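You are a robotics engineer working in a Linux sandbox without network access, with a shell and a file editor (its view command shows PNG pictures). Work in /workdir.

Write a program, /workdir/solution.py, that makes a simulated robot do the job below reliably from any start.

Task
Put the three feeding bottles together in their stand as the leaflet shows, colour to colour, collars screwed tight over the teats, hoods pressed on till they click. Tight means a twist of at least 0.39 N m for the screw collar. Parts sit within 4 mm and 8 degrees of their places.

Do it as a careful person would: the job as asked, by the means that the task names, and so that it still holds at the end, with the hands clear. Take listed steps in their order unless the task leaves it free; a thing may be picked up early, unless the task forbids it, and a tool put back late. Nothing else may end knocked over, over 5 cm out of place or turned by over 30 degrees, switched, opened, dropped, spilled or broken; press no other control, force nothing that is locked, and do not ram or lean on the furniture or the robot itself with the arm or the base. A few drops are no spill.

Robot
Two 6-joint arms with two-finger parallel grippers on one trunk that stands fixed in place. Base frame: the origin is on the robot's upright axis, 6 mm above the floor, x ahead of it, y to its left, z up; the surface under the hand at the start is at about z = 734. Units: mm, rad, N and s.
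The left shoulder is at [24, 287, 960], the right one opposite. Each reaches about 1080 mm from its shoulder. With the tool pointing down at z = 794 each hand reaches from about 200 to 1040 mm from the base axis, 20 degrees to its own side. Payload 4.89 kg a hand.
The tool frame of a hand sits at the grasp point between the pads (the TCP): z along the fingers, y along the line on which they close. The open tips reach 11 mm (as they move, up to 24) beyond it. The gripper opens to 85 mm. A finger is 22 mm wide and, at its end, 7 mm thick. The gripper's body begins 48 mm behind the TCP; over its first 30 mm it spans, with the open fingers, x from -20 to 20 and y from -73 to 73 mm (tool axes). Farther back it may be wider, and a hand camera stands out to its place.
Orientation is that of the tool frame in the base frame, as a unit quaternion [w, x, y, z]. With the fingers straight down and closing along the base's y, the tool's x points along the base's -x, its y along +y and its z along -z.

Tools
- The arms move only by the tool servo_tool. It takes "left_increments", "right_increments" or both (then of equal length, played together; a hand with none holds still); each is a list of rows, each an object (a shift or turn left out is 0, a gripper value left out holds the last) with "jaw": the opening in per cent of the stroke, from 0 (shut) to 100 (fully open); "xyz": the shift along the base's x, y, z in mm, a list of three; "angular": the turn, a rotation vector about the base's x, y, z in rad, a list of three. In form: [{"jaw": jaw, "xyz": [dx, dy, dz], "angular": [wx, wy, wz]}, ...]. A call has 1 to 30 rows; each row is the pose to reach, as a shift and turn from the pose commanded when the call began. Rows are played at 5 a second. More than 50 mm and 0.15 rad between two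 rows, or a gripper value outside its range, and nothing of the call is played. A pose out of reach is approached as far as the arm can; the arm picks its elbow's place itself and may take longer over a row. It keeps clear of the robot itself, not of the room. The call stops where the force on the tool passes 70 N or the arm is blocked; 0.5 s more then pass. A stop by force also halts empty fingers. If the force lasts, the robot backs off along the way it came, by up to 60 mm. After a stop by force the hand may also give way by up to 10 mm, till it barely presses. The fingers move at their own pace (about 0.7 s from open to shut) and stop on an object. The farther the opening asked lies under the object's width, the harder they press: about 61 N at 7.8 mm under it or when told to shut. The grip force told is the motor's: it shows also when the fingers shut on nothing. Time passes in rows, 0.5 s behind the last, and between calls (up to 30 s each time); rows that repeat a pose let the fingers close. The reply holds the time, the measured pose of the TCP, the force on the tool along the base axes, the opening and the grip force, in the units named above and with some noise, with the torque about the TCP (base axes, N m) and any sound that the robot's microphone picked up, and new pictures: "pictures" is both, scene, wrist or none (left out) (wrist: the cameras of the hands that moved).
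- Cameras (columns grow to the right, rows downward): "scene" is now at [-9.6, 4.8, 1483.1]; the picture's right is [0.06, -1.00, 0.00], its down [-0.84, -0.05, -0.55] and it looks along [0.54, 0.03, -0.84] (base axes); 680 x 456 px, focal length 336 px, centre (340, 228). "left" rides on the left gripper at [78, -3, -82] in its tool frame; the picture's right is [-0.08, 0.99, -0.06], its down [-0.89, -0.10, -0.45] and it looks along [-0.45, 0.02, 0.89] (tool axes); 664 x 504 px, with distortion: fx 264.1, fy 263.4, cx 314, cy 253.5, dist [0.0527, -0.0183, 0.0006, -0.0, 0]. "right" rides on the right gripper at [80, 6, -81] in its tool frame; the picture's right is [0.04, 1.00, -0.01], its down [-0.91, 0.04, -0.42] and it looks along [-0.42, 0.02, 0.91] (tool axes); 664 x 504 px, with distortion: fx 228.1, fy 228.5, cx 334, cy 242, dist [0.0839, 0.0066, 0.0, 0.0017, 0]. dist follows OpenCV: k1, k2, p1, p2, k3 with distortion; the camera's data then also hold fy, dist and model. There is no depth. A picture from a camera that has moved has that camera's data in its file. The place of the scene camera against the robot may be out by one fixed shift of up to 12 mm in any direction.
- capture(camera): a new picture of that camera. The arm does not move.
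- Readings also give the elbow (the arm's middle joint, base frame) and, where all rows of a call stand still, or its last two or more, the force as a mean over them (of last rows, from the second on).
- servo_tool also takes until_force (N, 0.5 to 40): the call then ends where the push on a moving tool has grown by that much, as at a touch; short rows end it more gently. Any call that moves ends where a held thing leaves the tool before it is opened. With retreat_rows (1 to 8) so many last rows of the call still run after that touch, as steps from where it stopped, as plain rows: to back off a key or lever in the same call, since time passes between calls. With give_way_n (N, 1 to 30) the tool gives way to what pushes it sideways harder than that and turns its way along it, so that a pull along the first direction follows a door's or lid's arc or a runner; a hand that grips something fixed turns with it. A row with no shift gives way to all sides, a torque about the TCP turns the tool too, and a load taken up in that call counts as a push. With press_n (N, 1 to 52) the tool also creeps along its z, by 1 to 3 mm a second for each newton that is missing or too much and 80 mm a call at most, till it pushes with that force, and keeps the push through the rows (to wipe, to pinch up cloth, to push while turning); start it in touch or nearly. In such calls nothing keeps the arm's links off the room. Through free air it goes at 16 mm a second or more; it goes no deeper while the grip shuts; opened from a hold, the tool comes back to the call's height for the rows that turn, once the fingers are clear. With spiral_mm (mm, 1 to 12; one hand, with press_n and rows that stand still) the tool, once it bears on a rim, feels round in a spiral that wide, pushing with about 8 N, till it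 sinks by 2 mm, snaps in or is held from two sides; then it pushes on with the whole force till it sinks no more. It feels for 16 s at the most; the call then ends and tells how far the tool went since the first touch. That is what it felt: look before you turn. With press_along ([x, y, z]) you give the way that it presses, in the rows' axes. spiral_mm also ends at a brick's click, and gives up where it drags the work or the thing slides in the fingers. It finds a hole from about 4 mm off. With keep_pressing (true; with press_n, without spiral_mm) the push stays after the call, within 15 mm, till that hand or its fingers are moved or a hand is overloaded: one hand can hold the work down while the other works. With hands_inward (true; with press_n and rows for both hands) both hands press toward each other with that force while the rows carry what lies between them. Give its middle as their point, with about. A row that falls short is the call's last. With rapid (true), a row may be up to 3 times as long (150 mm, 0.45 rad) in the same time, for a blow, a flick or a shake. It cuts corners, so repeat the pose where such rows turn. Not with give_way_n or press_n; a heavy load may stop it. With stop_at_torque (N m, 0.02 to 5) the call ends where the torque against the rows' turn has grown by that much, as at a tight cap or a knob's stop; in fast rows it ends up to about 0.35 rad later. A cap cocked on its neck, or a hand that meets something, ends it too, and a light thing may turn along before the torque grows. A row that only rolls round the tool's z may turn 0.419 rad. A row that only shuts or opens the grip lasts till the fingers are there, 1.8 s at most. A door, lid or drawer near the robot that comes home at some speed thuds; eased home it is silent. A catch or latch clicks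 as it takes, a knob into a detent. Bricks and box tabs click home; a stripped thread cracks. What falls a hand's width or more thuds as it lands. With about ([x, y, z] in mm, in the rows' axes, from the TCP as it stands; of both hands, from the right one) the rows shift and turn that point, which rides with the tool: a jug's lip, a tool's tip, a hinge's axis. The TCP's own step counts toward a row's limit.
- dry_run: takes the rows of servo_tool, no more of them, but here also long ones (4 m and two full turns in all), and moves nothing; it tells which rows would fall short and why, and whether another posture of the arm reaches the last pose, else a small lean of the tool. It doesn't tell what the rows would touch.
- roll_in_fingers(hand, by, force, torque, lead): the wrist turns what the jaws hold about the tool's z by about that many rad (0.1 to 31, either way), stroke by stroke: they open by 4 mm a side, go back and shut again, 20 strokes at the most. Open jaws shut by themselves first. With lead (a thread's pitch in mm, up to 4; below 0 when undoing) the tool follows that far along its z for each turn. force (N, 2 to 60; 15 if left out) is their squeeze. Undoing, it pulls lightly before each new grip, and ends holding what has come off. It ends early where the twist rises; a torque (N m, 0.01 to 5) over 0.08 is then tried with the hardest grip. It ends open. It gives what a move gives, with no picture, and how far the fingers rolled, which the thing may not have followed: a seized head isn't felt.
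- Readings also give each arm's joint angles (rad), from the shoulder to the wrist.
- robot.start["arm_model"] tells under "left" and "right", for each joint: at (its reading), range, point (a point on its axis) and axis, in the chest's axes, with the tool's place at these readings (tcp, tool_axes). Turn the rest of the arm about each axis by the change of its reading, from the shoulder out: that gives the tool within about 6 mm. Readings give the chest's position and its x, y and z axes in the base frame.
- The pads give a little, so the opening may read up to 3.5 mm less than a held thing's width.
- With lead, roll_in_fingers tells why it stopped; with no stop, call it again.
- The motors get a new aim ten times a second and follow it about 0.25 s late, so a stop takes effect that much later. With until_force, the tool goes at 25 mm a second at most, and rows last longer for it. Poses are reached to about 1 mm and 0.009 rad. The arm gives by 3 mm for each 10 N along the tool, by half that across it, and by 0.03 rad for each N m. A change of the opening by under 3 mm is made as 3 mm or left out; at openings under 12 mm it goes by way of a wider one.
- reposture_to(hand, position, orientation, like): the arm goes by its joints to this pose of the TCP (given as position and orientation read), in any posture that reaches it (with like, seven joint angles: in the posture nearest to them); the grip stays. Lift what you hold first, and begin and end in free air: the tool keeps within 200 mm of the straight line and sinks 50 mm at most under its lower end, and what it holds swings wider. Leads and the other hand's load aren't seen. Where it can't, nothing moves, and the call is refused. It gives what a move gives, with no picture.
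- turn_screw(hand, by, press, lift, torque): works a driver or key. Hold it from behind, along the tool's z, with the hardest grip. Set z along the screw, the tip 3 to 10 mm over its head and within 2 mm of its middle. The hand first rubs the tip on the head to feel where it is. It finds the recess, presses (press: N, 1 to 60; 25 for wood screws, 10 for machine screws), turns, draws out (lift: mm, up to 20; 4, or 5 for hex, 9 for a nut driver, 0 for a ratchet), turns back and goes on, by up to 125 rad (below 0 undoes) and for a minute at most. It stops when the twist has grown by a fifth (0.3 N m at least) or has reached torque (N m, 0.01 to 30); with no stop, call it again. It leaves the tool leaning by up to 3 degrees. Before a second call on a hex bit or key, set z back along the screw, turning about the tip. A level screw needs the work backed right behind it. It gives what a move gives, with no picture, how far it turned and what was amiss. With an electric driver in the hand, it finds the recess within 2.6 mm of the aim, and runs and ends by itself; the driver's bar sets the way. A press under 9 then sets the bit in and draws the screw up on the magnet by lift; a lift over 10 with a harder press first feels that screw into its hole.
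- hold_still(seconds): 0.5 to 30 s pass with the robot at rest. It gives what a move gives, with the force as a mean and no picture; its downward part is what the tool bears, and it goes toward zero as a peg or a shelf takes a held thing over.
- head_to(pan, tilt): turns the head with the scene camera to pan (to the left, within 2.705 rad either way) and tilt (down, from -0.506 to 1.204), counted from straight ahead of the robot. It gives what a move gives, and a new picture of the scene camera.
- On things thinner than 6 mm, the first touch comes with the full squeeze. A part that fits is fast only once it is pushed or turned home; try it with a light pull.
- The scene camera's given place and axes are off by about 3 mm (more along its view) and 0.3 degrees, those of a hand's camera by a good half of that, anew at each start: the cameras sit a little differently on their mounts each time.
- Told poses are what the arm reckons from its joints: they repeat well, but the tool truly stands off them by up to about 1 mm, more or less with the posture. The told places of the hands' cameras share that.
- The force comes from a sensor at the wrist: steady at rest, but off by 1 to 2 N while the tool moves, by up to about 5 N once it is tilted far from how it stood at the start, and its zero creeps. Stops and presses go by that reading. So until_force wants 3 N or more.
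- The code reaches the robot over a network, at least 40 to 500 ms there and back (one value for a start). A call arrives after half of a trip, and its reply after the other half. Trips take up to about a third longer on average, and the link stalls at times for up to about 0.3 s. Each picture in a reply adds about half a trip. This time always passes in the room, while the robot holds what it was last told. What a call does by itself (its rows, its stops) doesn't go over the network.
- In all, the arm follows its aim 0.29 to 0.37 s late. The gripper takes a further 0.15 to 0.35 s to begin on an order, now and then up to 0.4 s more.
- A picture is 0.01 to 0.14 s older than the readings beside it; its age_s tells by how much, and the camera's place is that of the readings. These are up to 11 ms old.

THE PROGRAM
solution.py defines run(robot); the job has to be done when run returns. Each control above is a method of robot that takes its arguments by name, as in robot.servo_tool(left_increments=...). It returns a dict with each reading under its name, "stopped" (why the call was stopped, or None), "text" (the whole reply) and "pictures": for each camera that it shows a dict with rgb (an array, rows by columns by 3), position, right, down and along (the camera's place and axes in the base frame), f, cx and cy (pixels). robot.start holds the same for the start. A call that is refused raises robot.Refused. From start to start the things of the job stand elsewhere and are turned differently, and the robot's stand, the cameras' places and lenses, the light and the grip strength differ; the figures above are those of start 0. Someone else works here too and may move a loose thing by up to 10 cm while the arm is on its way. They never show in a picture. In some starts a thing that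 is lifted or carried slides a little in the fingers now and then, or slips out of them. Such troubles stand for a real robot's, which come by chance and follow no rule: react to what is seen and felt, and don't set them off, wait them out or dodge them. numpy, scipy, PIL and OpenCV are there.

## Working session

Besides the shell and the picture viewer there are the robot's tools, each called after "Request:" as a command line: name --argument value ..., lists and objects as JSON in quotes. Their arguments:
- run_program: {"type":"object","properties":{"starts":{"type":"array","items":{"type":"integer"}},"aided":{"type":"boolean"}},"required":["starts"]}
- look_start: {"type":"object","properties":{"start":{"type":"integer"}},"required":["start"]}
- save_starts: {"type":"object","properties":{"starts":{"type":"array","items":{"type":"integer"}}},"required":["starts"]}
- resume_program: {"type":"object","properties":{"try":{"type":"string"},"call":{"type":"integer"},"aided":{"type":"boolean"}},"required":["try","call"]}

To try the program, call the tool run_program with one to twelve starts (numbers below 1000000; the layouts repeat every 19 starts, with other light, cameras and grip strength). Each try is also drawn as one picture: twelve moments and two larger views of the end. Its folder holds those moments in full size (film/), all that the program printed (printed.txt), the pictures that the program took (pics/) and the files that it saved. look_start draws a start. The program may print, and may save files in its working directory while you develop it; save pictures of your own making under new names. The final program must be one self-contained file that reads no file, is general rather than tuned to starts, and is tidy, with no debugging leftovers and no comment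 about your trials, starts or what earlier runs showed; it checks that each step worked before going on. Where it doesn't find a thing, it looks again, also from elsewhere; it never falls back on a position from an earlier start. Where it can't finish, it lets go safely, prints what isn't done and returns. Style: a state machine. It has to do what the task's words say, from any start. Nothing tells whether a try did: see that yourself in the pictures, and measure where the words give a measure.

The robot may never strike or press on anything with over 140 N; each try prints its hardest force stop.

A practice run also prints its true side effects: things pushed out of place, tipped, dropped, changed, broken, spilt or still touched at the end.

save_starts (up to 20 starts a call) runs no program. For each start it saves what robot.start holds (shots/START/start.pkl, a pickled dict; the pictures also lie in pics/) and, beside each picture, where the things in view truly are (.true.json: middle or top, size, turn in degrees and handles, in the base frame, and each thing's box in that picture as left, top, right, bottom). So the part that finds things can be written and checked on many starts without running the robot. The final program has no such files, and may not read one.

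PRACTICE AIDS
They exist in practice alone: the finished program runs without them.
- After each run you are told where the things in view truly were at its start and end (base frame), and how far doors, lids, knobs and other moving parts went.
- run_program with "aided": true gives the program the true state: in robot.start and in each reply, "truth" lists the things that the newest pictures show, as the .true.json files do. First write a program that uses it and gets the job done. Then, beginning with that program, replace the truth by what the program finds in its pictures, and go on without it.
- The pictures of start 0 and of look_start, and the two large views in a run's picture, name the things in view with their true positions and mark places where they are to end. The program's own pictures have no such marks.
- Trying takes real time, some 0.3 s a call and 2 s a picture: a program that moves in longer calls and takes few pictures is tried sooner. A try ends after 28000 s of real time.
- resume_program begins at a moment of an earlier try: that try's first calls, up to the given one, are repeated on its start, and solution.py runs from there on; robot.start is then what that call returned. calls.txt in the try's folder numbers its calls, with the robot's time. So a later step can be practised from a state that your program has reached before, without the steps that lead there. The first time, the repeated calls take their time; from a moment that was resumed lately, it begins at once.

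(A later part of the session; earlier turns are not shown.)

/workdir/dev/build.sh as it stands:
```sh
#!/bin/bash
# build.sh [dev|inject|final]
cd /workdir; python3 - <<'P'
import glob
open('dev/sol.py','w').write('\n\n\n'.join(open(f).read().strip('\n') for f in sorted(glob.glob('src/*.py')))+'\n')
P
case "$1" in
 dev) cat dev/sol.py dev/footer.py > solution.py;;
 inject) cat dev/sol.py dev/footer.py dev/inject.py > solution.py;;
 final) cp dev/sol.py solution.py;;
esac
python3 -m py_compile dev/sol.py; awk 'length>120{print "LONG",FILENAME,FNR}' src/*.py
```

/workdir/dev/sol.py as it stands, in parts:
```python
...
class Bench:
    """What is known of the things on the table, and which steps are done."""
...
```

Request:
run_program --starts '[618,619,620,621,622,623,624,625,626]'

```text
start 618: the program ran to its end; ended at 1132 s after 599 calls; force stops 0; side effects: none; picture: runs/033_start618/film.png
truly, at the start (base frame, mm): bottle stand middle [475.0, -58.0, 749.0], turned -76.0 degrees; feeding bottle middle [342.0, 223.0, 781.0], turned 75.0 degrees; latex teat middle [574.0, 376.0, 758.0], turned 165.0 degrees; feeding bottle middle [583.0, 166.0, 781.0], turned -68.0 degrees; latex teat middle [748.0, -359.0, 758.0], turned 107.0 degrees; feeding bottle middle [284.0, 297.0, 781.0], turned -34.0 degrees; latex teat middle [387.0, -50.0, 758.0], turned -3.0 degrees; screw collar middle [310.0, 23.0, 746.0], turned -26.0 degrees; teat hood middle [601.0, -47.0, 757.0], turned 79.0 degrees; screw collar middle [574.0, -255.0, 746.0], turned 120.0 degrees; teat hood middle [760.0, -274.0, 757.0], turned -116.0 degrees; screw collar middle [345.0, -150.0, 746.0], turned -48.0 degrees; teat hood middle [589.0, -116.0, 757.0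], turned -3.0 degrees; bottle leaflet middle [790.0, 49.0, 870.0], turned -82.0 degrees
truly, at the end (base frame, mm): bottle stand middle [476.0, -58.0, 749.0], turned -76.0 degrees; feeding bottle middle [460.0, 29.0, 787.0], turned 57.0 degrees; latex teat middle [459.0, 28.0, 851.0], turned 107.0 degrees; feeding bottle middle [481.0, -58.0, 787.0], turned -90.0 degrees; latex teat middle [502.0, -145.0, 851.0], turned -161.0 degrees; feeding bottle middle [503.0, -144.0, 787.0], turned -76.0 degrees; latex teat middle [481.0, -57.0, 851.0], turned -61.0 degrees; screw collar middle [460.0, 29.0, 834.0], turned 13.0 degrees; teat hood middle [460.0, 29.0, 862.0], turned 61.0 degrees; screw collar middle [481.0, -58.0, 834.0], turned -153.0 degrees; teat hood middle [481.0, -58.0, 862.0], turned -94.0 degrees; screw collar middle [503.0, -144.0, 834.0], turned -14.0 degrees; teat hood middle [503.0, -144.0, 862.0], turned -4.0 degrees
Done.

start 619: the program ran to its end; ended at 1335 s after 615 calls; force stops 0; side effects: none; picture: runs/033_start619/film.png
truly, at the start (base frame, mm): bottle stand middle [510.0, -2.0, 756.0], turned 1.0 degrees; feeding bottle middle [757.0, -26.0, 787.0], turned -96.0 degrees; latex teat middle [676.0, -185.0, 765.0], turned -98.0 degrees; feeding bottle middle [552.0, 163.0, 787.0], turned -120.0 degrees; latex teat middle [494.0, -439.0, 765.0], turned -154.0 degrees; feeding bottle middle [489.0, 303.0, 787.0], turned -64.0 degrees; latex teat middle [589.0, -343.0, 765.0], turned -140.0 degrees; screw collar middle [509.0, -238.0, 754.0], turned 138.0 degrees; teat hood middle [423.0, 173.0, 764.0], turned -72.0 degrees; screw collar middle [386.0, -239.0, 754.0], turned -82.0 degrees; teat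 hood middle [527.0, 85.0, 764.0], turned 92.0 degrees; screw collar middle [687.0, -434.0, 754.0], turned -64.0 degrees; teat hood middle [554.0, 363.0, 764.0], turned -5.0 degrees; bottle leaflet middle [902.0, 6.0, 873.0], turned -93.0 degrees
truly, at the end (base frame, mm): bottle stand middle [512.0, -5.0, 756.0], turned 0.0 degrees; feeding bottle middle [430.0, -1.0, 793.0], turned -104.0 degrees; feeding bottle middle [513.0, 0.0, 793.0], turned -139.0 degrees; feeding bottle middle [596.0, -1.0, 793.0], turned -76.0 degrees; screw collar middle [430.0, -1.0, 837.0], turned -118.0 degrees; teat hood middle [430.0, -1.0, 863.0], turned -72.0 degrees; screw collar middle [513.0, 0.0, 837.0], turned -84.0 degrees; teat hood middle [513.0, 0.0, 863.0], turned 115.0 degrees; screw collar middle [596.0, -1.0, 837.0], turned -3.0 degrees; teat hood middle [596.0, -1.0, 863.0], turned -43.0 degrees
pick: the blue hood is not where it was
Done.

start 620: the program ran to its end; ended at 1215 s after 592 calls; force stops 0; side effects: none; picture: runs/033_start620/film.png
truly, at the start (base frame, mm): bottle stand middle [493.0, -36.0, 752.0], turned 77.0 degrees; feeding bottle middle [642.0, 218.0, 785.0], turned 37.0 degrees; latex teat middle [416.0, -299.0, 761.0], turned 72.0 degrees; feeding bottle middle [483.0, 288.0, 785.0], turned -147.0 degrees; latex teat middle [435.0, 372.0, 761.0], turned 154.0 degrees; feeding bottle middle [666.0, 26.0, 785.0], turned 108.0 degrees; latex teat middle [433.0, 184.0, 761.0], turned -30.0 degrees; screw collar middle [606.0, -52.0, 750.0], turned 135.0 degrees; teat hood middle [582.0, -393.0, 761.0], turned 1.0 degrees; screw collar middle [499.0, -268.0, 750.0], turned 34.0 degrees; teat hood middle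 [352.0, -248.0, 761.0], turned 136.0 degrees; screw collar middle [641.0, -287.0, 750.0], turned -3.0 degrees; teat hood middle [691.0, 101.0, 761.0], turned -88.0 degrees; bottle leaflet middle [853.0, -54.0, 864.0], turned -97.0 degrees
truly, at the end (base frame, mm): bottle stand middle [494.0, -36.0, 752.0], turned 77.0 degrees; feeding bottle middle [470.0, -121.0, 791.0], turned -22.0 degrees; latex teat middle [508.0, 52.0, 855.0], turned 93.0 degrees; feeding bottle middle [491.0, -36.0, 791.0], turned 166.0 degrees; latex teat middle [470.0, -121.0, 855.0], turned 81.0 degrees; feeding bottle middle [509.0, 51.0, 791.0], turned 63.0 degrees; latex teat middle [491.0, -36.0, 855.0], turned -62.0 degrees; screw collar middle [470.0, -121.0, 838.0], turned 12.0 degrees; teat hood middle [470.0, -121.0, 867.0], turned 47.0 degrees; screw collar middle [491.0, -36.0, 838.0], turned -117.0 degrees; teat hood middle [491.0, -36.0, 867.0], turned 167.0 degrees; screw collar middle [509.0, 51.0, 838.0], turned -80.0 degrees; teat hood middle [509.0, 51.0, 867.0], turned -86.0 degrees
Done.

start 621: the program ran to its end; ended at 1233 s after 627 calls; force stops 0; side effects: none; picture: runs/033_start621/film.png
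truly, at the start (base frame, mm): bottle stand middle [563.0, 1.0, 747.0], turned -80.0 degrees; feeding bottle middle [610.0, 455.0, 781.0], turned 174.0 degrees; latex teat middle [607.0, -200.0, 756.0], turned 36.0 degrees; feeding bottle middle [746.0, 66.0, 781.0], turned 176.0 degrees; latex teat middle [390.0, 185.0, 756.0], turned -72.0 degrees; feeding bottle middle [451.0, 101.0, 781.0], turned -9.0 degrees; latex teat middle [526.0, 302.0, 756.0], turned -174.0 degrees; screw collar middle [681.0, -254.0, 744.0], turned 61.0 degrees; teat hood middle [432.0, -123.0, 756.0], turned 33.0 degrees; screw collar middle [718.0, -420.0, 744.0], turned -161.0 degrees; teat hood middle [447.0, -297.0, 756.0], turned 16.0 degrees; screw collar middle [506.0, -367.0, 744.0], turned 52.0 degrees; teat hood middle [578.0, 383.0, 756.0], turned 47.0 degrees; bottle leaflet middle [905.0, 92.0, 857.0], turned -90.0 degrees
truly, at the end (base frame, mm): bottle stand middle [562.0, 1.0, 747.0], turned -80.0 degrees; feeding bottle middle [550.0, 93.0, 787.0], turned 122.0 degrees; feeding bottle middle [567.0, 3.0, 787.0], turned 134.0 degrees; feeding bottle middle [584.0, -90.0, 787.0], turned -13.0 degrees; screw collar middle [550.0, 93.0, 836.0], turned -165.0 degrees; teat hood middle [550.0, 93.0, 865.0], turned 73.0 degrees; screw collar middle [567.0, 3.0, 836.0], turned -45.0 degrees; teat hood middle [567.0, 3.0, 865.0], turned 48.0 degrees; screw collar middle [584.0, -90.0, 836.0], turned -154.0 degrees; teat hood middle [584.0, -90.0, 865.0], turned -3.0 degrees
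Done.

start 622: the program ran to its end; ended at 1288 s after 571 calls; force stops 0; side effects: none; picture: runs/033_start622/film.png
truly, at the start (base frame, mm): bottle stand middle [450.0, -76.0, 759.0], turned 74.0 degrees; feeding bottle middle [646.0, 101.0, 792.0], turned -38.0 degrees; latex teat middle [402.0, 371.0, 768.0], turned -106.0 degrees; feeding bottle middle [432.0, 278.0, 792.0], turned -105.0 degrees; latex teat middle [635.0, -133.0, 768.0], turned -103.0 degrees; feeding bottle middle [485.0, 168.0, 792.0], turned -172.0 degrees; latex teat middle [362.0, -261.0, 768.0], turned 177.0 degrees; screw collar middle [706.0, -438.0, 756.0], turned -166.0 degrees; teat hood middle [578.0, -262.0, 768.0], turned 177.0 degrees; screw collar middle [429.0, -308.0, 756.0], turned -151.0 degrees; teat hood middle [703.0, 370.0, 768.0], turned 155.0 degrees; screw collar middle [359.0, -414.0, 756.0], turned -39.0 degrees; teat hood middle [562.0, 261.0, 768.0], turned 152.0 degrees; bottle leaflet middle [833.0, 26.0, 868.0], turned -103.0 degrees
truly, at the end (base frame, mm): bottle stand middle [450.0, -76.0, 759.0], turned 74.0 degrees; feeding bottle middle [419.0, -161.0, 798.0], turned -76.0 degrees; feeding bottle middle [445.0, -76.0, 798.0], turned -147.0 degrees; feeding bottle middle [470.0, 12.0, 798.0], turned 152.0 degrees; screw collar middle [419.0, -161.0, 846.0], turned 120.0 degrees; teat hood middle [419.0, -161.0, 875.0], turned -154.0 degrees; screw collar middle [445.0, -76.0, 846.0], turned 68.0 degrees; teat hood middle [445.0, -76.0, 875.0], turned 80.0 degrees; screw collar middle [470.0, 12.0, 846.0], turned -153.0 degrees; teat hood middle [470.0, 12.0, 875.0], turned 135.0 degrees
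pick: the fingers missed the bottle
Done.

start 623: the program ran to its end; ended at 1326 s after 600 calls; force stops 0; side effects: none; picture: runs/033_start623/film.png
truly, at the start (base frame, mm): bottle stand middle [383.0, 0.0, 747.0], turned 86.0 degrees; feeding bottle middle [627.0, 105.0, 778.0], turned 105.0 degrees; latex teat middle [500.0, -465.0, 756.0], turned 80.0 degrees; feeding bottle middle [449.0, 244.0, 778.0], turned 162.0 degrees; latex teat middle [540.0, 76.0, 756.0], turned 111.0 degrees; feeding bottle middle [438.0, 406.0, 778.0], turned 30.0 degrees; latex teat middle [691.0, -291.0, 756.0], turned 43.0 degrees; screw collar middle [428.0, -313.0, 745.0], turned 126.0 degrees; teat hood middle [367.0, 304.0, 756.0], turned 170.0 degrees; screw collar middle [549.0, -163.0, 745.0], turned -122.0 degrees; teat hood middle [521.0, 286.0, 756.0], turned -47.0 degrees; screw collar middle [541.0, -367.0, 745.0], turned 38.0 degrees; teat hood middle [519.0, -42.0, 756.0], turned -155.0 degrees; bottle leaflet middle [807.0, 74.0, 875.0], turned -82.0 degrees
truly, at the end (base frame, mm): bottle stand middle [384.0, 2.0, 747.0], turned 86.0 degrees; feeding bottle middle [374.0, -82.0, 784.0], turned 83.0 degrees; feeding bottle middle [380.0, 1.0, 784.0], turned 121.0 degrees; feeding bottle middle [384.0, 86.0, 784.0], turned -1.0 degrees; screw collar middle [374.0, -82.0, 828.0], turned 123.0 degrees; teat hood middle [374.0, -82.0, 855.0], turned 122.0 degrees; screw collar middle [380.0, 1.0, 828.0], turned -122.0 degrees; teat hood middle [380.0, 1.0, 855.0], turned -51.0 degrees; screw collar middle [384.0, 86.0, 828.0], turned 48.0 degrees; teat hood middle [384.0, 86.0, 855.0], turned -143.0 degrees
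Done.

start 624: the program ran to its end; ended at 1168 s after 589 calls; force stops 0; side effects: none; picture: runs/033_start624/film.png
truly, at the start (base frame, mm): bottle stand middle [441.0, 117.0, 752.0], turned -178.0 degrees; feeding bottle middle [330.0, 232.0, 784.0], turned 0.0 degrees; latex teat middle [434.0, 367.0, 761.0], turned -120.0 degrees; feeding bottle middle [596.0, 410.0, 784.0], turned 49.0 degrees; latex teat middle [441.0, -203.0, 761.0], turned -162.0 degrees; feeding bottle middle [535.0, 472.0, 784.0], turned 50.0 degrees; latex teat middle [650.0, -219.0, 761.0], turned -90.0 degrees; screw collar middle [311.0, -33.0, 749.0], turned -102.0 degrees; teat hood middle [520.0, 274.0, 761.0], turned -41.0 degrees; screw collar middle [515.0, -52.0, 749.0], turned -149.0 degrees; teat hood middle [372.0, 387.0, 761.0], turned 119.0 degrees; screw collar middle [499.0, -253.0, 749.0], turned 152.0 degrees; teat hood middle [456.0, 15.0, 761.0], turned -74.0 degrees; bottle leaflet middle [774.0, 99.0, 872.0], turned -74.0 degrees
truly, at the end (base frame, mm): bottle stand middle [443.0, 116.0, 752.0], turned -177.0 degrees; feeding bottle middle [531.0, 115.0, 790.0], turned -2.0 degrees; feeding bottle middle [445.0, 111.0, 790.0], turned 14.0 degrees; feeding bottle middle [359.0, 107.0, 790.0], turned 1.0 degrees; screw collar middle [531.0, 115.0, 836.0], turned -85.0 degrees; teat hood middle [531.0, 115.0, 864.0], turned -79.0 degrees; screw collar middle [445.0, 111.0, 836.0], turned -165.0 degrees; teat hood middle [445.0, 111.0, 864.0], turned 84.0 degrees; screw collar middle [359.0, 107.0, 836.0], turned 140.0 degrees; teat hood middle [359.0, 107.0, 864.0], turned -153.0 degrees
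Done.

start 625: the program ran to its end; ended at 1224 s after 558 calls; force stops 0; side effects: none; picture: runs/033_start625/film.png
truly, at the start (base frame, mm): bottle stand middle [472.0, -175.0, 757.0], turned -101.0 degrees; feeding bottle middle [550.0, 344.0, 792.0], turned 159.0 degrees; latex teat middle [628.0, 39.0, 766.0], turned -121.0 degrees; feeding bottle middle [578.0, 191.0, 792.0], turned 21.0 degrees; latex teat middle [507.0, 168.0, 766.0], turned -13.0 degrees; feeding bottle middle [696.0, 173.0, 792.0], turned 176.0 degrees; latex teat middle [680.0, -40.0, 766.0], turned 134.0 degrees; screw collar middle [563.0, -518.0, 754.0], turned 157.0 degrees; teat hood middle [554.0, 51.0, 766.0], turned 132.0 degrees; screw collar middle [421.0, 63.0, 754.0], turned -112.0 degrees; teat hood middle [636.0, -205.0, 766.0], turned 114.0 degrees; screw collar middle [462.0, -447.0, 754.0], turned -100.0 degrees; teat hood middle [625.0, -448.0, 766.0], turned -9.0 degrees; bottle leaflet middle [889.0, -4.0, 876.0], turned -84.0 degrees
truly, at the end (base frame, mm): bottle stand middle [472.0, -175.0, 757.0], turned -101.0 degrees; feeding bottle middle [494.0, -85.0, 798.0], turned 141.0 degrees; latex teat middle [476.0, -178.0, 866.0], turned -125.0 degrees; feeding bottle middle [476.0, -177.0, 798.0], turned -21.0 degrees; feeding bottle middle [458.0, -269.0, 798.0], turned 140.0 degrees; latex teat middle [458.0, -270.0, 866.0], turned 117.0 degrees; screw collar middle [494.0, -85.0, 848.0], turned 40.0 degrees; teat hood middle [494.0, -85.0, 878.0], turned 136.0 degrees; screw collar middle [476.0, -177.0, 848.0], turned 46.0 degrees; teat hood middle [476.0, -177.0, 878.0], turned 111.0 degrees; screw collar middle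 [458.0, -269.0, 848.0], turned 153.0 degrees; teat hood middle [458.0, -269.0, 878.0], turned 40.0 degrees
Done.

start 626: the program ran to its end; ended at 1370 s after 571 calls; force stops 0; side effects: none; picture: runs/033_start626/film.png
truly, at the start (base frame, mm): bottle stand middle [440.0, -61.0, 745.0], turned -87.0 degrees; feeding bottle middle [561.0, 213.0, 780.0], turned -25.0 degrees; latex teat middle [436.0, -425.0, 755.0], turned 177.0 degrees; feeding bottle middle [558.0, -58.0, 780.0], turned 163.0 degrees; latex teat middle [364.0, 162.0, 755.0], turned -6.0 degrees; feeding bottle middle [428.0, 260.0, 780.0], turned -27.0 degrees; latex teat middle [648.0, -355.0, 755.0], turned -13.0 degrees; screw collar middle [586.0, -139.0, 742.0], turned -32.0 degrees; teat hood middle [641.0, 81.0, 754.0], turned -168.0 degrees; screw collar middle [344.0, -138.0, 742.0], turned 61.0 degrees; teat hood middle [505.0, 361.0, 754.0], turned 165.0 degrees; screw collar middle [314.0, -374.0, 742.0], turned -163.0 degrees; teat hood middle [582.0, -254.0, 754.0], turned -89.0 degrees; bottle leaflet middle [816.0, -4.0, 860.0], turned -96.0 degrees
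truly, at the end (base frame, mm): bottle stand middle [440.0, -61.0, 745.0], turned -87.0 degrees; feeding bottle middle [440.0, 34.0, 786.0], turned -52.0 degrees; feeding bottle middle [446.0, -60.0, 786.0], turned 153.0 degrees; feeding bottle middle [450.0, -154.0, 786.0], turned -69.0 degrees; screw collar middle [440.0, 34.0, 836.0], turned -161.0 degrees; teat hood middle [440.0, 34.0, 866.0], turned -172.0 degrees; screw collar middle [446.0, -60.0, 836.0], turned -81.0 degrees; teat hood middle [446.0, -60.0, 866.0], turned 109.0 degrees; screw collar middle [450.0, -154.0, 836.0], turned 70.0 degrees; teat hood middle [450.0, -154.0, 866.0], turned -63.0 degrees
Done.
```

```bash
cd /workdir && cat dev/audit.py && python3 dev/audit.py 033
```

```text
import sys,glob,re
for d in sorted(sum((glob.glob(f'/workdir/runs/{r}_start*') for r in sys.argv[1:]),[])):
    L=open(d+'/log.txt').read().split('\n'); o=[]
    tw=[l.split()[-1] for l in L if 'TWIST' in l]; snaps=sum(l.count('snap') for l in L if 'heard' in l)
    fin=[re.search(r'\[(.*)\]',l) for l in L if 'progress' in l][-3:]
    off=max([sum(float(x)**2 for x in m[1].split())**.5 for m in fin if m],default=-1)
    step=''
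    for i,l in enumerate(L):
        n=l.split(' ')[0]
        if '== ' in l: step=l.split()[4]
        if 'SETBACK' in l: o.append(n+':'+l.split('SETBACK')[1][:44])
        if 'spiral' in l: o.append(n+':spiral '+step)
        if 'lowered False' in l: o.append(n+':'+l.split(' ',2)[2])
        for k in('slid True','== SET_DOWN','== CENTRE','== MAKE','leant','out of reach','blocked','REFUSED','thud','crack','Traceback'):
            if k in l and 'dry_run' not in l: o.append(n+':'+k)
        if 'inhand' in l:
            m=re.search(r'array\(\[(.*?)\]\), .pitch (.*?).,',l)
            if not m: o.append(n+':inhand None'); continue
            v=[float(x) for x in m[1].split(',')]
            if abs(v[0])>1.8 or abs(v[1])>1.5 or abs(v[2])>3.5 or abs(float(m[2]))>3: o.append(f'{n}:{step} slid {v} {m[2]}')
    print(d.split('/')[-1],tw,'snaps',snaps,'off %.1f'%off,'; '.join(o[:14]))
033_start618 ['0.88', '0.86', '0.93'] snaps 3 off 2.5 172:spiral collar; 191:spiral collar; 211:spiral collar; 551:hood slid [0.0, 0.2, 0.0] -5.0
033_start619 ['0.95', '0.89', '0.88'] snaps 3 off 1.7 171:spiral collar; 209:spiral collar; 519: the blue hood is not where it was; 597:== CENTRE
033_start620 ['0.97', '0.93', '0.93'] snaps 3 off 2.4 
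033_start621 ['1.02', '0.88', '1.02'] snaps 3 off 1.4 112:spiral teat; 112:lowered False [-1.7  1.7  3.3] 
033_start622 ['0.86', '0.99', '0.88'] snaps 3 off 1.9 67: the fingers missed the bottle; 222:spiral collar; 242:spiral collar
033_start623 ['1.19', '0.93', '1.25'] snaps 3 off 2.1 87:bottle slid [-0.9, -0.1, 3.8] 0.7; 189:spiral collar; 209:spiral collar; 229:spiral collar
033_start624 ['0.90', '0.89', '1.13'] snaps 3 off 2.4 69:bottle slid [-0.8, 0.1, 3.7] 0.8
033_start625 ['1.00', '0.93', '1.02'] snaps 3 off 1.8 190:spiral collar; 210:spiral collar; 210:lowered False [-0.   4.2  8.9] ; 218:spiral collar
033_start626 ['0.94', '0.98', '1.46'] snaps 3 off 1.6 219:collar slid [0.9, -0.2, -0.0] -11.8; 554:== CENTRE
```

View /workdir/runs/033_start622/film.png

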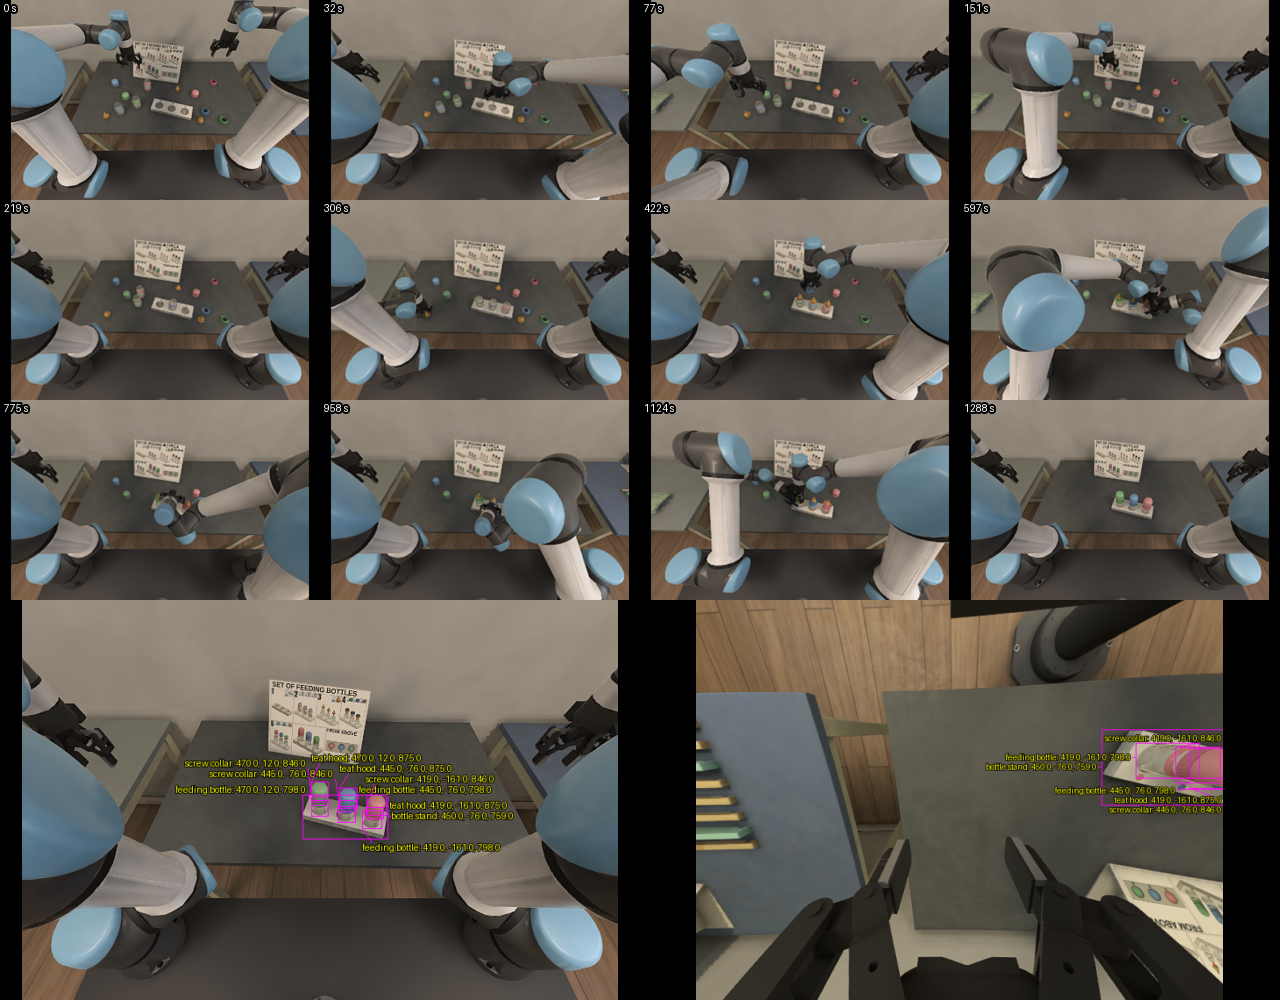

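```bash
cd /workdir && cp solution.py keep/solution_033_dev.py && cp dev/sol.py keep/solution_033_final.py && bash dev/build.sh dev && cat >> solution.py <<'E'

# ======== dev: force the early-tightening path ========
Bench.can_hold_in_row = lambda self, arms, colour: colour == 'pink'
E
python3 -m py_compile solution.py && echo ok
```

```text
ok
```

Request:
run_program --starts '[629]'

```text
start 629: the program ran to its end; ended at 1414 s after 673 calls; force stops 0; side effects: none; picture: runs/034_start629/film.png
truly, at the start (base frame, mm): bottle stand middle [762.0, -148.0, 749.0], turned -80.0 degrees; feeding bottle middle [855.0, 15.0, 781.0], turned -166.0 degrees; latex teat middle [617.0, 53.0, 758.0], turned -78.0 degrees; feeding bottle middle [725.0, 45.0, 781.0], turned 98.0 degrees; latex teat middle [647.0, -110.0, 758.0], turned 95.0 degrees; feeding bottle middle [675.0, 263.0, 781.0], turned 8.0 degrees; latex teat middle [641.0, 181.0, 758.0], turned 65.0 degrees; screw collar middle [763.0, -342.0, 747.0], turned 164.0 degrees; teat hood middle [703.0, -419.0, 758.0], turned -5.0 degrees; screw collar middle [628.0, -267.0, 747.0], turned -42.0 degrees; teat hood middle [733.0, -511.0, 758.0], turned 72.0 degrees; screw collar middle [822.0, -559.0, 747.0], turned -120.0 degrees; teat hood middle [557.0, 249.0, 758.0], turned -88.0 degrees
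truly, at the end (base frame, mm): bottle stand middle [762.0, -148.0, 749.0], turned -80.0 degrees; feeding bottle middle [752.0, -64.0, 787.0], turned 172.0 degrees; feeding bottle middle [768.0, -145.0, 787.0], turned 136.0 degrees; latex teat middle [767.0, -144.0, 848.0], turned 156.0 degrees; feeding bottle middle [781.0, -229.0, 787.0], turned -176.0 degrees; latex teat middle [751.0, -63.0, 848.0], turned 44.0 degrees; screw collar middle [752.0, -64.0, 832.0], turned 136.0 degrees; teat hood middle [752.0, -64.0, 859.0], turned 55.0 degrees; screw collar middle [768.0, -145.0, 832.0], turned 9.0 degrees; teat hood middle [768.0, -145.0, 859.0], turned 132.0 degrees; screw collar middle [781.0, -229.0, 832.0], turned -108.0 degrees; teat hood middle [781.0, -229.0, 859.0], turned -164.0 degrees
seat: a part slipped out of the fingers
seat: a part slipped out of the fingers
Done.
```

```bash
cd /workdir && python3 dev/audit.py 034 && grep -E '== |SETBACK|TWIST|progress' runs/034_start629/log.txt | cut -c1-120
```

```text
034_start629 ['0.88', '0.93', '1.00'] snaps 3 off 2.1 49:thud; 50: a part slipped out of the fingers; 106:== SET_DOWN; 324:spiral collar; 582: a part slipped out of the fingers
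0 t0 == FIND_STAND None None left
26 t64 == SURVEY None None left
39 t90 == PICK bottle green right
48 t112 == SEAT bottle green right
50 t115 !! SETBACK a part slipped out of the fingers
50 t115 == RECOVER bottle green right
52 t121 == INSPECT bottle green right
56 t131 progress pink 0 -> 0 None
58 t134 progress blue 0 -> 0 None
60 t136 progress green 0 -> 0 None
60 t136 == SURVEY bottle green right
90 t202 == PICK bottle green left
106 t251 == SET_DOWN bottle green left
112 t270 == PICK bottle green right
122 t293 == SEAT bottle green right
132 t314 == PICK teat green right
142 t332 == SEAT teat green right
152 t348 == PICK collar green right
161 t368 == SEAT collar green right
171 t385 == HOLD tighten green right
179 t406 == TIGHTEN tighten green right
261 t570 TWIST 0.88
269 t583 == PICK bottle blue right
278 t607 == SEAT bottle blue right
288 t626 == PICK teat blue right
298 t644 == SEAT teat blue right
308 t660 == PICK collar blue right
317 t678 == SEAT collar blue right
329 t713 == HOLD tighten blue right
337 t735 == TIGHTEN tighten blue right
394 t868 TWIST 0.93
402 t882 == PICK bottle pink left
410 t895 == SEAT bottle pink left
420 t913 == PICK teat pink left
430 t930 == SEAT teat pink left
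440 t945 == PICK collar pink right
449 t968 == SEAT collar pink right
459 t985 == HOLD tighten pink right
468 t1009 == TIGHTEN tighten pink right
543 t1165 TWIST 1.00
551 t1179 == PICK hood green right
560 t1202 == SEAT hood green right
572 t1223 == PICK hood pink right
580 t1237 == SEAT hood pink right
582 t1240 !! SETBACK a part slipped out of the fingers
582 t1240 == RECOVER hood pink right
584 t1244 == INSPECT hood pink right
588 t1254 progress pink 4 -> 4 [-0.1  0.1]
590 t1258 progress blue 4 -> 4 [0.6 1.7]
592 t1261 progress green 5 -> 5 [-0.1  1.7]
592 t1261 == SURVEY hood pink right
605 t1285 == PICK hood pink right
615 t1308 == SEAT hood pink right
627 t1330 == PICK hood blue right
635 t1345 == SEAT hood blue right
647 t1366 == CLICK click blue right
655 t1382 == CLICK click green right
663 t1395 == INSPECT click green right
667 t1402 progress pink 6 -> 6 [0.2 0.4]
669 t1406 progress blue 6 -> 6 [1.3 1.7]
671 t1409 progress green 6 -> 6 [0.2 1.9]
671 t1409 == END click None right
```

View /workdir/runs/034_start629/film.png

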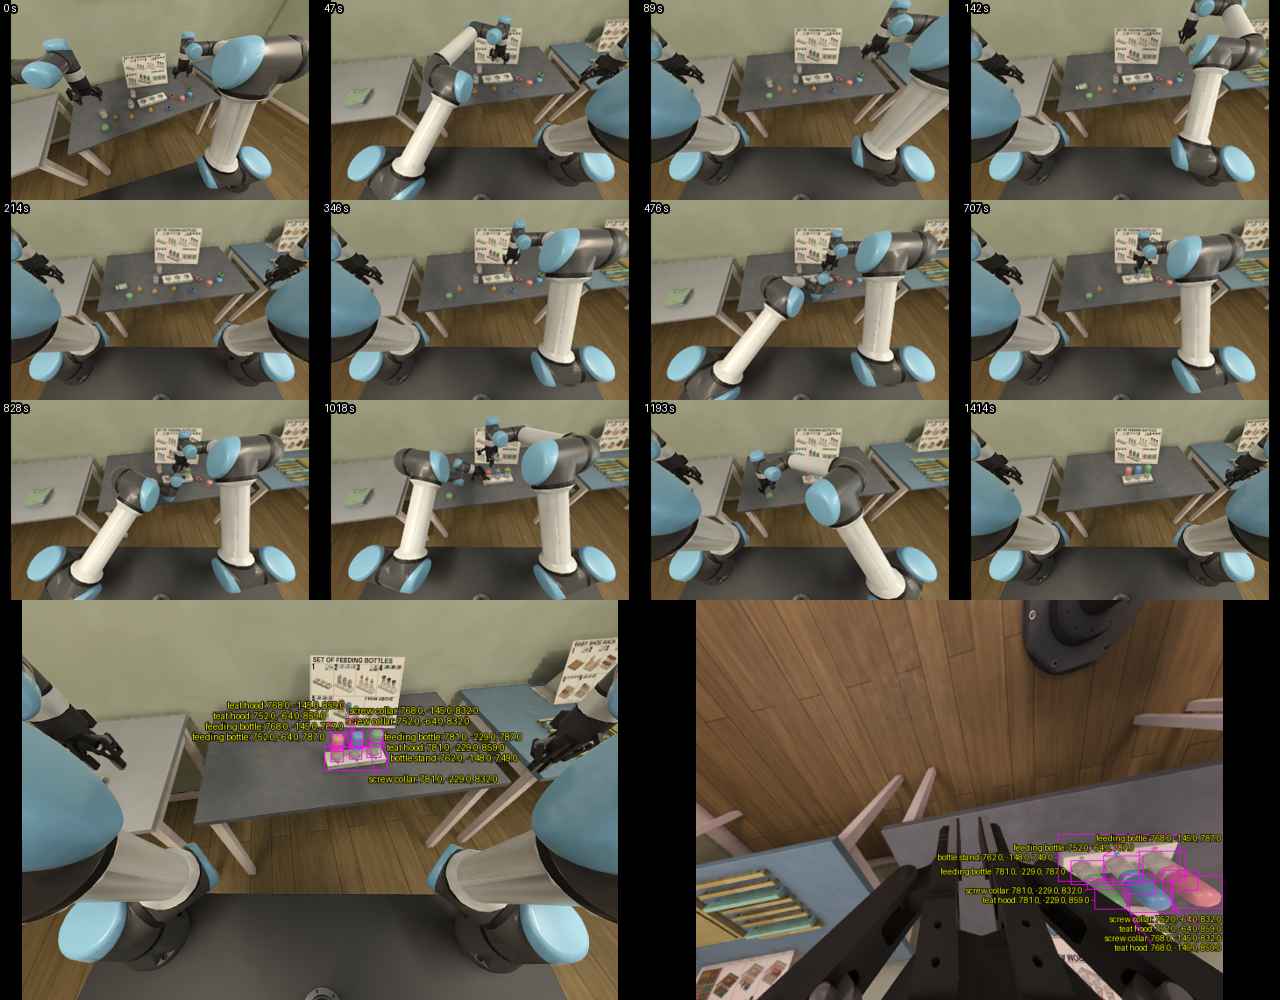

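```bash
cd /workdir && bash dev/build.sh final && cmp solution.py keep/solution_033_final.py && echo same-as-033 && python3 - <<'P'
import ast,re,collections
src=open('solution.py').read(); t=ast.parse(src)
words=collections.Counter(n.id if isinstance(n,ast.Name) else n.attr for n in ast.walk(t) if isinstance(n,(ast.Name,ast.Attribute)) and isinstance(n.ctx,ast.Load))
defs=set()
for n in ast.walk(t):
    if isinstance(n,(ast.FunctionDef,ast.ClassDef)): defs.add(n.name)
    if isinstance(n,(ast.Import,ast.ImportFrom)): defs|={a.asname or a.name for a in n.names}
    if isinstance(n,ast.Name) and isinstance(n.ctx,ast.Store): defs.add(n.id)
    if isinstance(n,ast.Attribute) and isinstance(n.ctx,ast.Store): defs.add(n.attr)
print('never loaded:',sorted(d for d in defs if not words[d]))
for f in ast.walk(t):
    if isinstance(f,ast.FunctionDef):
        loads={n.id for n in ast.walk(f) if isinstance(n,ast.Name) and isinstance(n.ctx,ast.Load)}
        st={n.id for n in ast.walk(f) if isinstance(n,ast.Name) and isinstance(n.ctx,ast.Store)}|{a.arg for a in f.args.args}
        u=st-loads-{'_','self','cls'}
        if u: print('unused in',f.name,u)
print('lines',src.count('\n'),'longest',max(map(len,src.split('\n'))))
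P
grep -nE 'print\(|open\(|truth|pickle|import |TODO|debug|trial|earlier|start [0-9]' solution.py; echo; grep -nE '^\s*#|  # ' solution.py | cut -c1-150; grep -nP ' +$' solution.py | head; awk 'NF==0{b++; if(b==3) print "3 blanks at",NR; next}{b=0}' solution.py
```

```text
same-as-033
never loaded: ['_', '__init__', 'choose', 'click', 'find_stand', 'inspect', 'make_room', 'pick', 'recover', 'survey', 'tighten']
lines 1864 longest 120
7:from collections import Counter
8:from dataclasses import dataclass, field, replace
9:from enum import Enum, auto
10:from itertools import product, takewhile
12:import cv2
13:import numpy as np
14:from numpy.lib.stride_tricks import sliding_window_view
15:from scipy.spatial.transform import Rotation
1395:            print(f"{action.__name__}: {setback}")
1860:        print("Not done: " + ", ".join(f"{step} ({colour})" for step, colour in left) if left else "Done.")

21:# Hues in degrees, once the grey of the room is balanced out.
25:# The stand at scale 1, in its own frame. The scale of the set is measured.
32:# The tilts, in degrees, at which each kind of part can come to rest.
35:# At scale 1, the heights on which a part can come to rest: the table, the stand and a bottle's neck.
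38:# The leaflet's steps, and at scale 1 how high over the table each one leaves a part's foot.
43:# The steps whose parts a part has to be centred on.
46:# How far a part that rests flat, or leans on something, may stray from a guess: a shift and a turn.
49:# About how far a hand's camera sits off its told place, in the same form.
52:# The ways in which a part can slide between the pads, in the same form: along the fingers, across them, and round.
57:# Ways to hold a bottle from the side: the hand's pitch in degrees, and at scale 1 its height over the table.
61:# The twist that a collar is given, and the least that will do where the pads slip. Both lie over the 0.39 asked for.
64:# How often a step may fail before its bottle is left and the others are finished.
107:# ---------------------------------------------------------------- the robot's geometry
224:# ---------------------------------------------------------------- pictures
419:# ---------------------------------------------------------------- the stand
583:# ---------------------------------------------------------------- the parts
862:# ---------------------------------------------------------------- moving an arm
1006:# ---------------------------------------------------------------- grasps
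1129:# ---------------------------------------------------------------- what is known, and plans
1347:# ---------------------------------------------------------------- the job
1398:    # ---- moves and looks that the states share
1470:    # ---- finding things
1587:    # ---- handling parts
1689:    # ---- screwing and pressing
1827:    # ---- setbacks and the end
```

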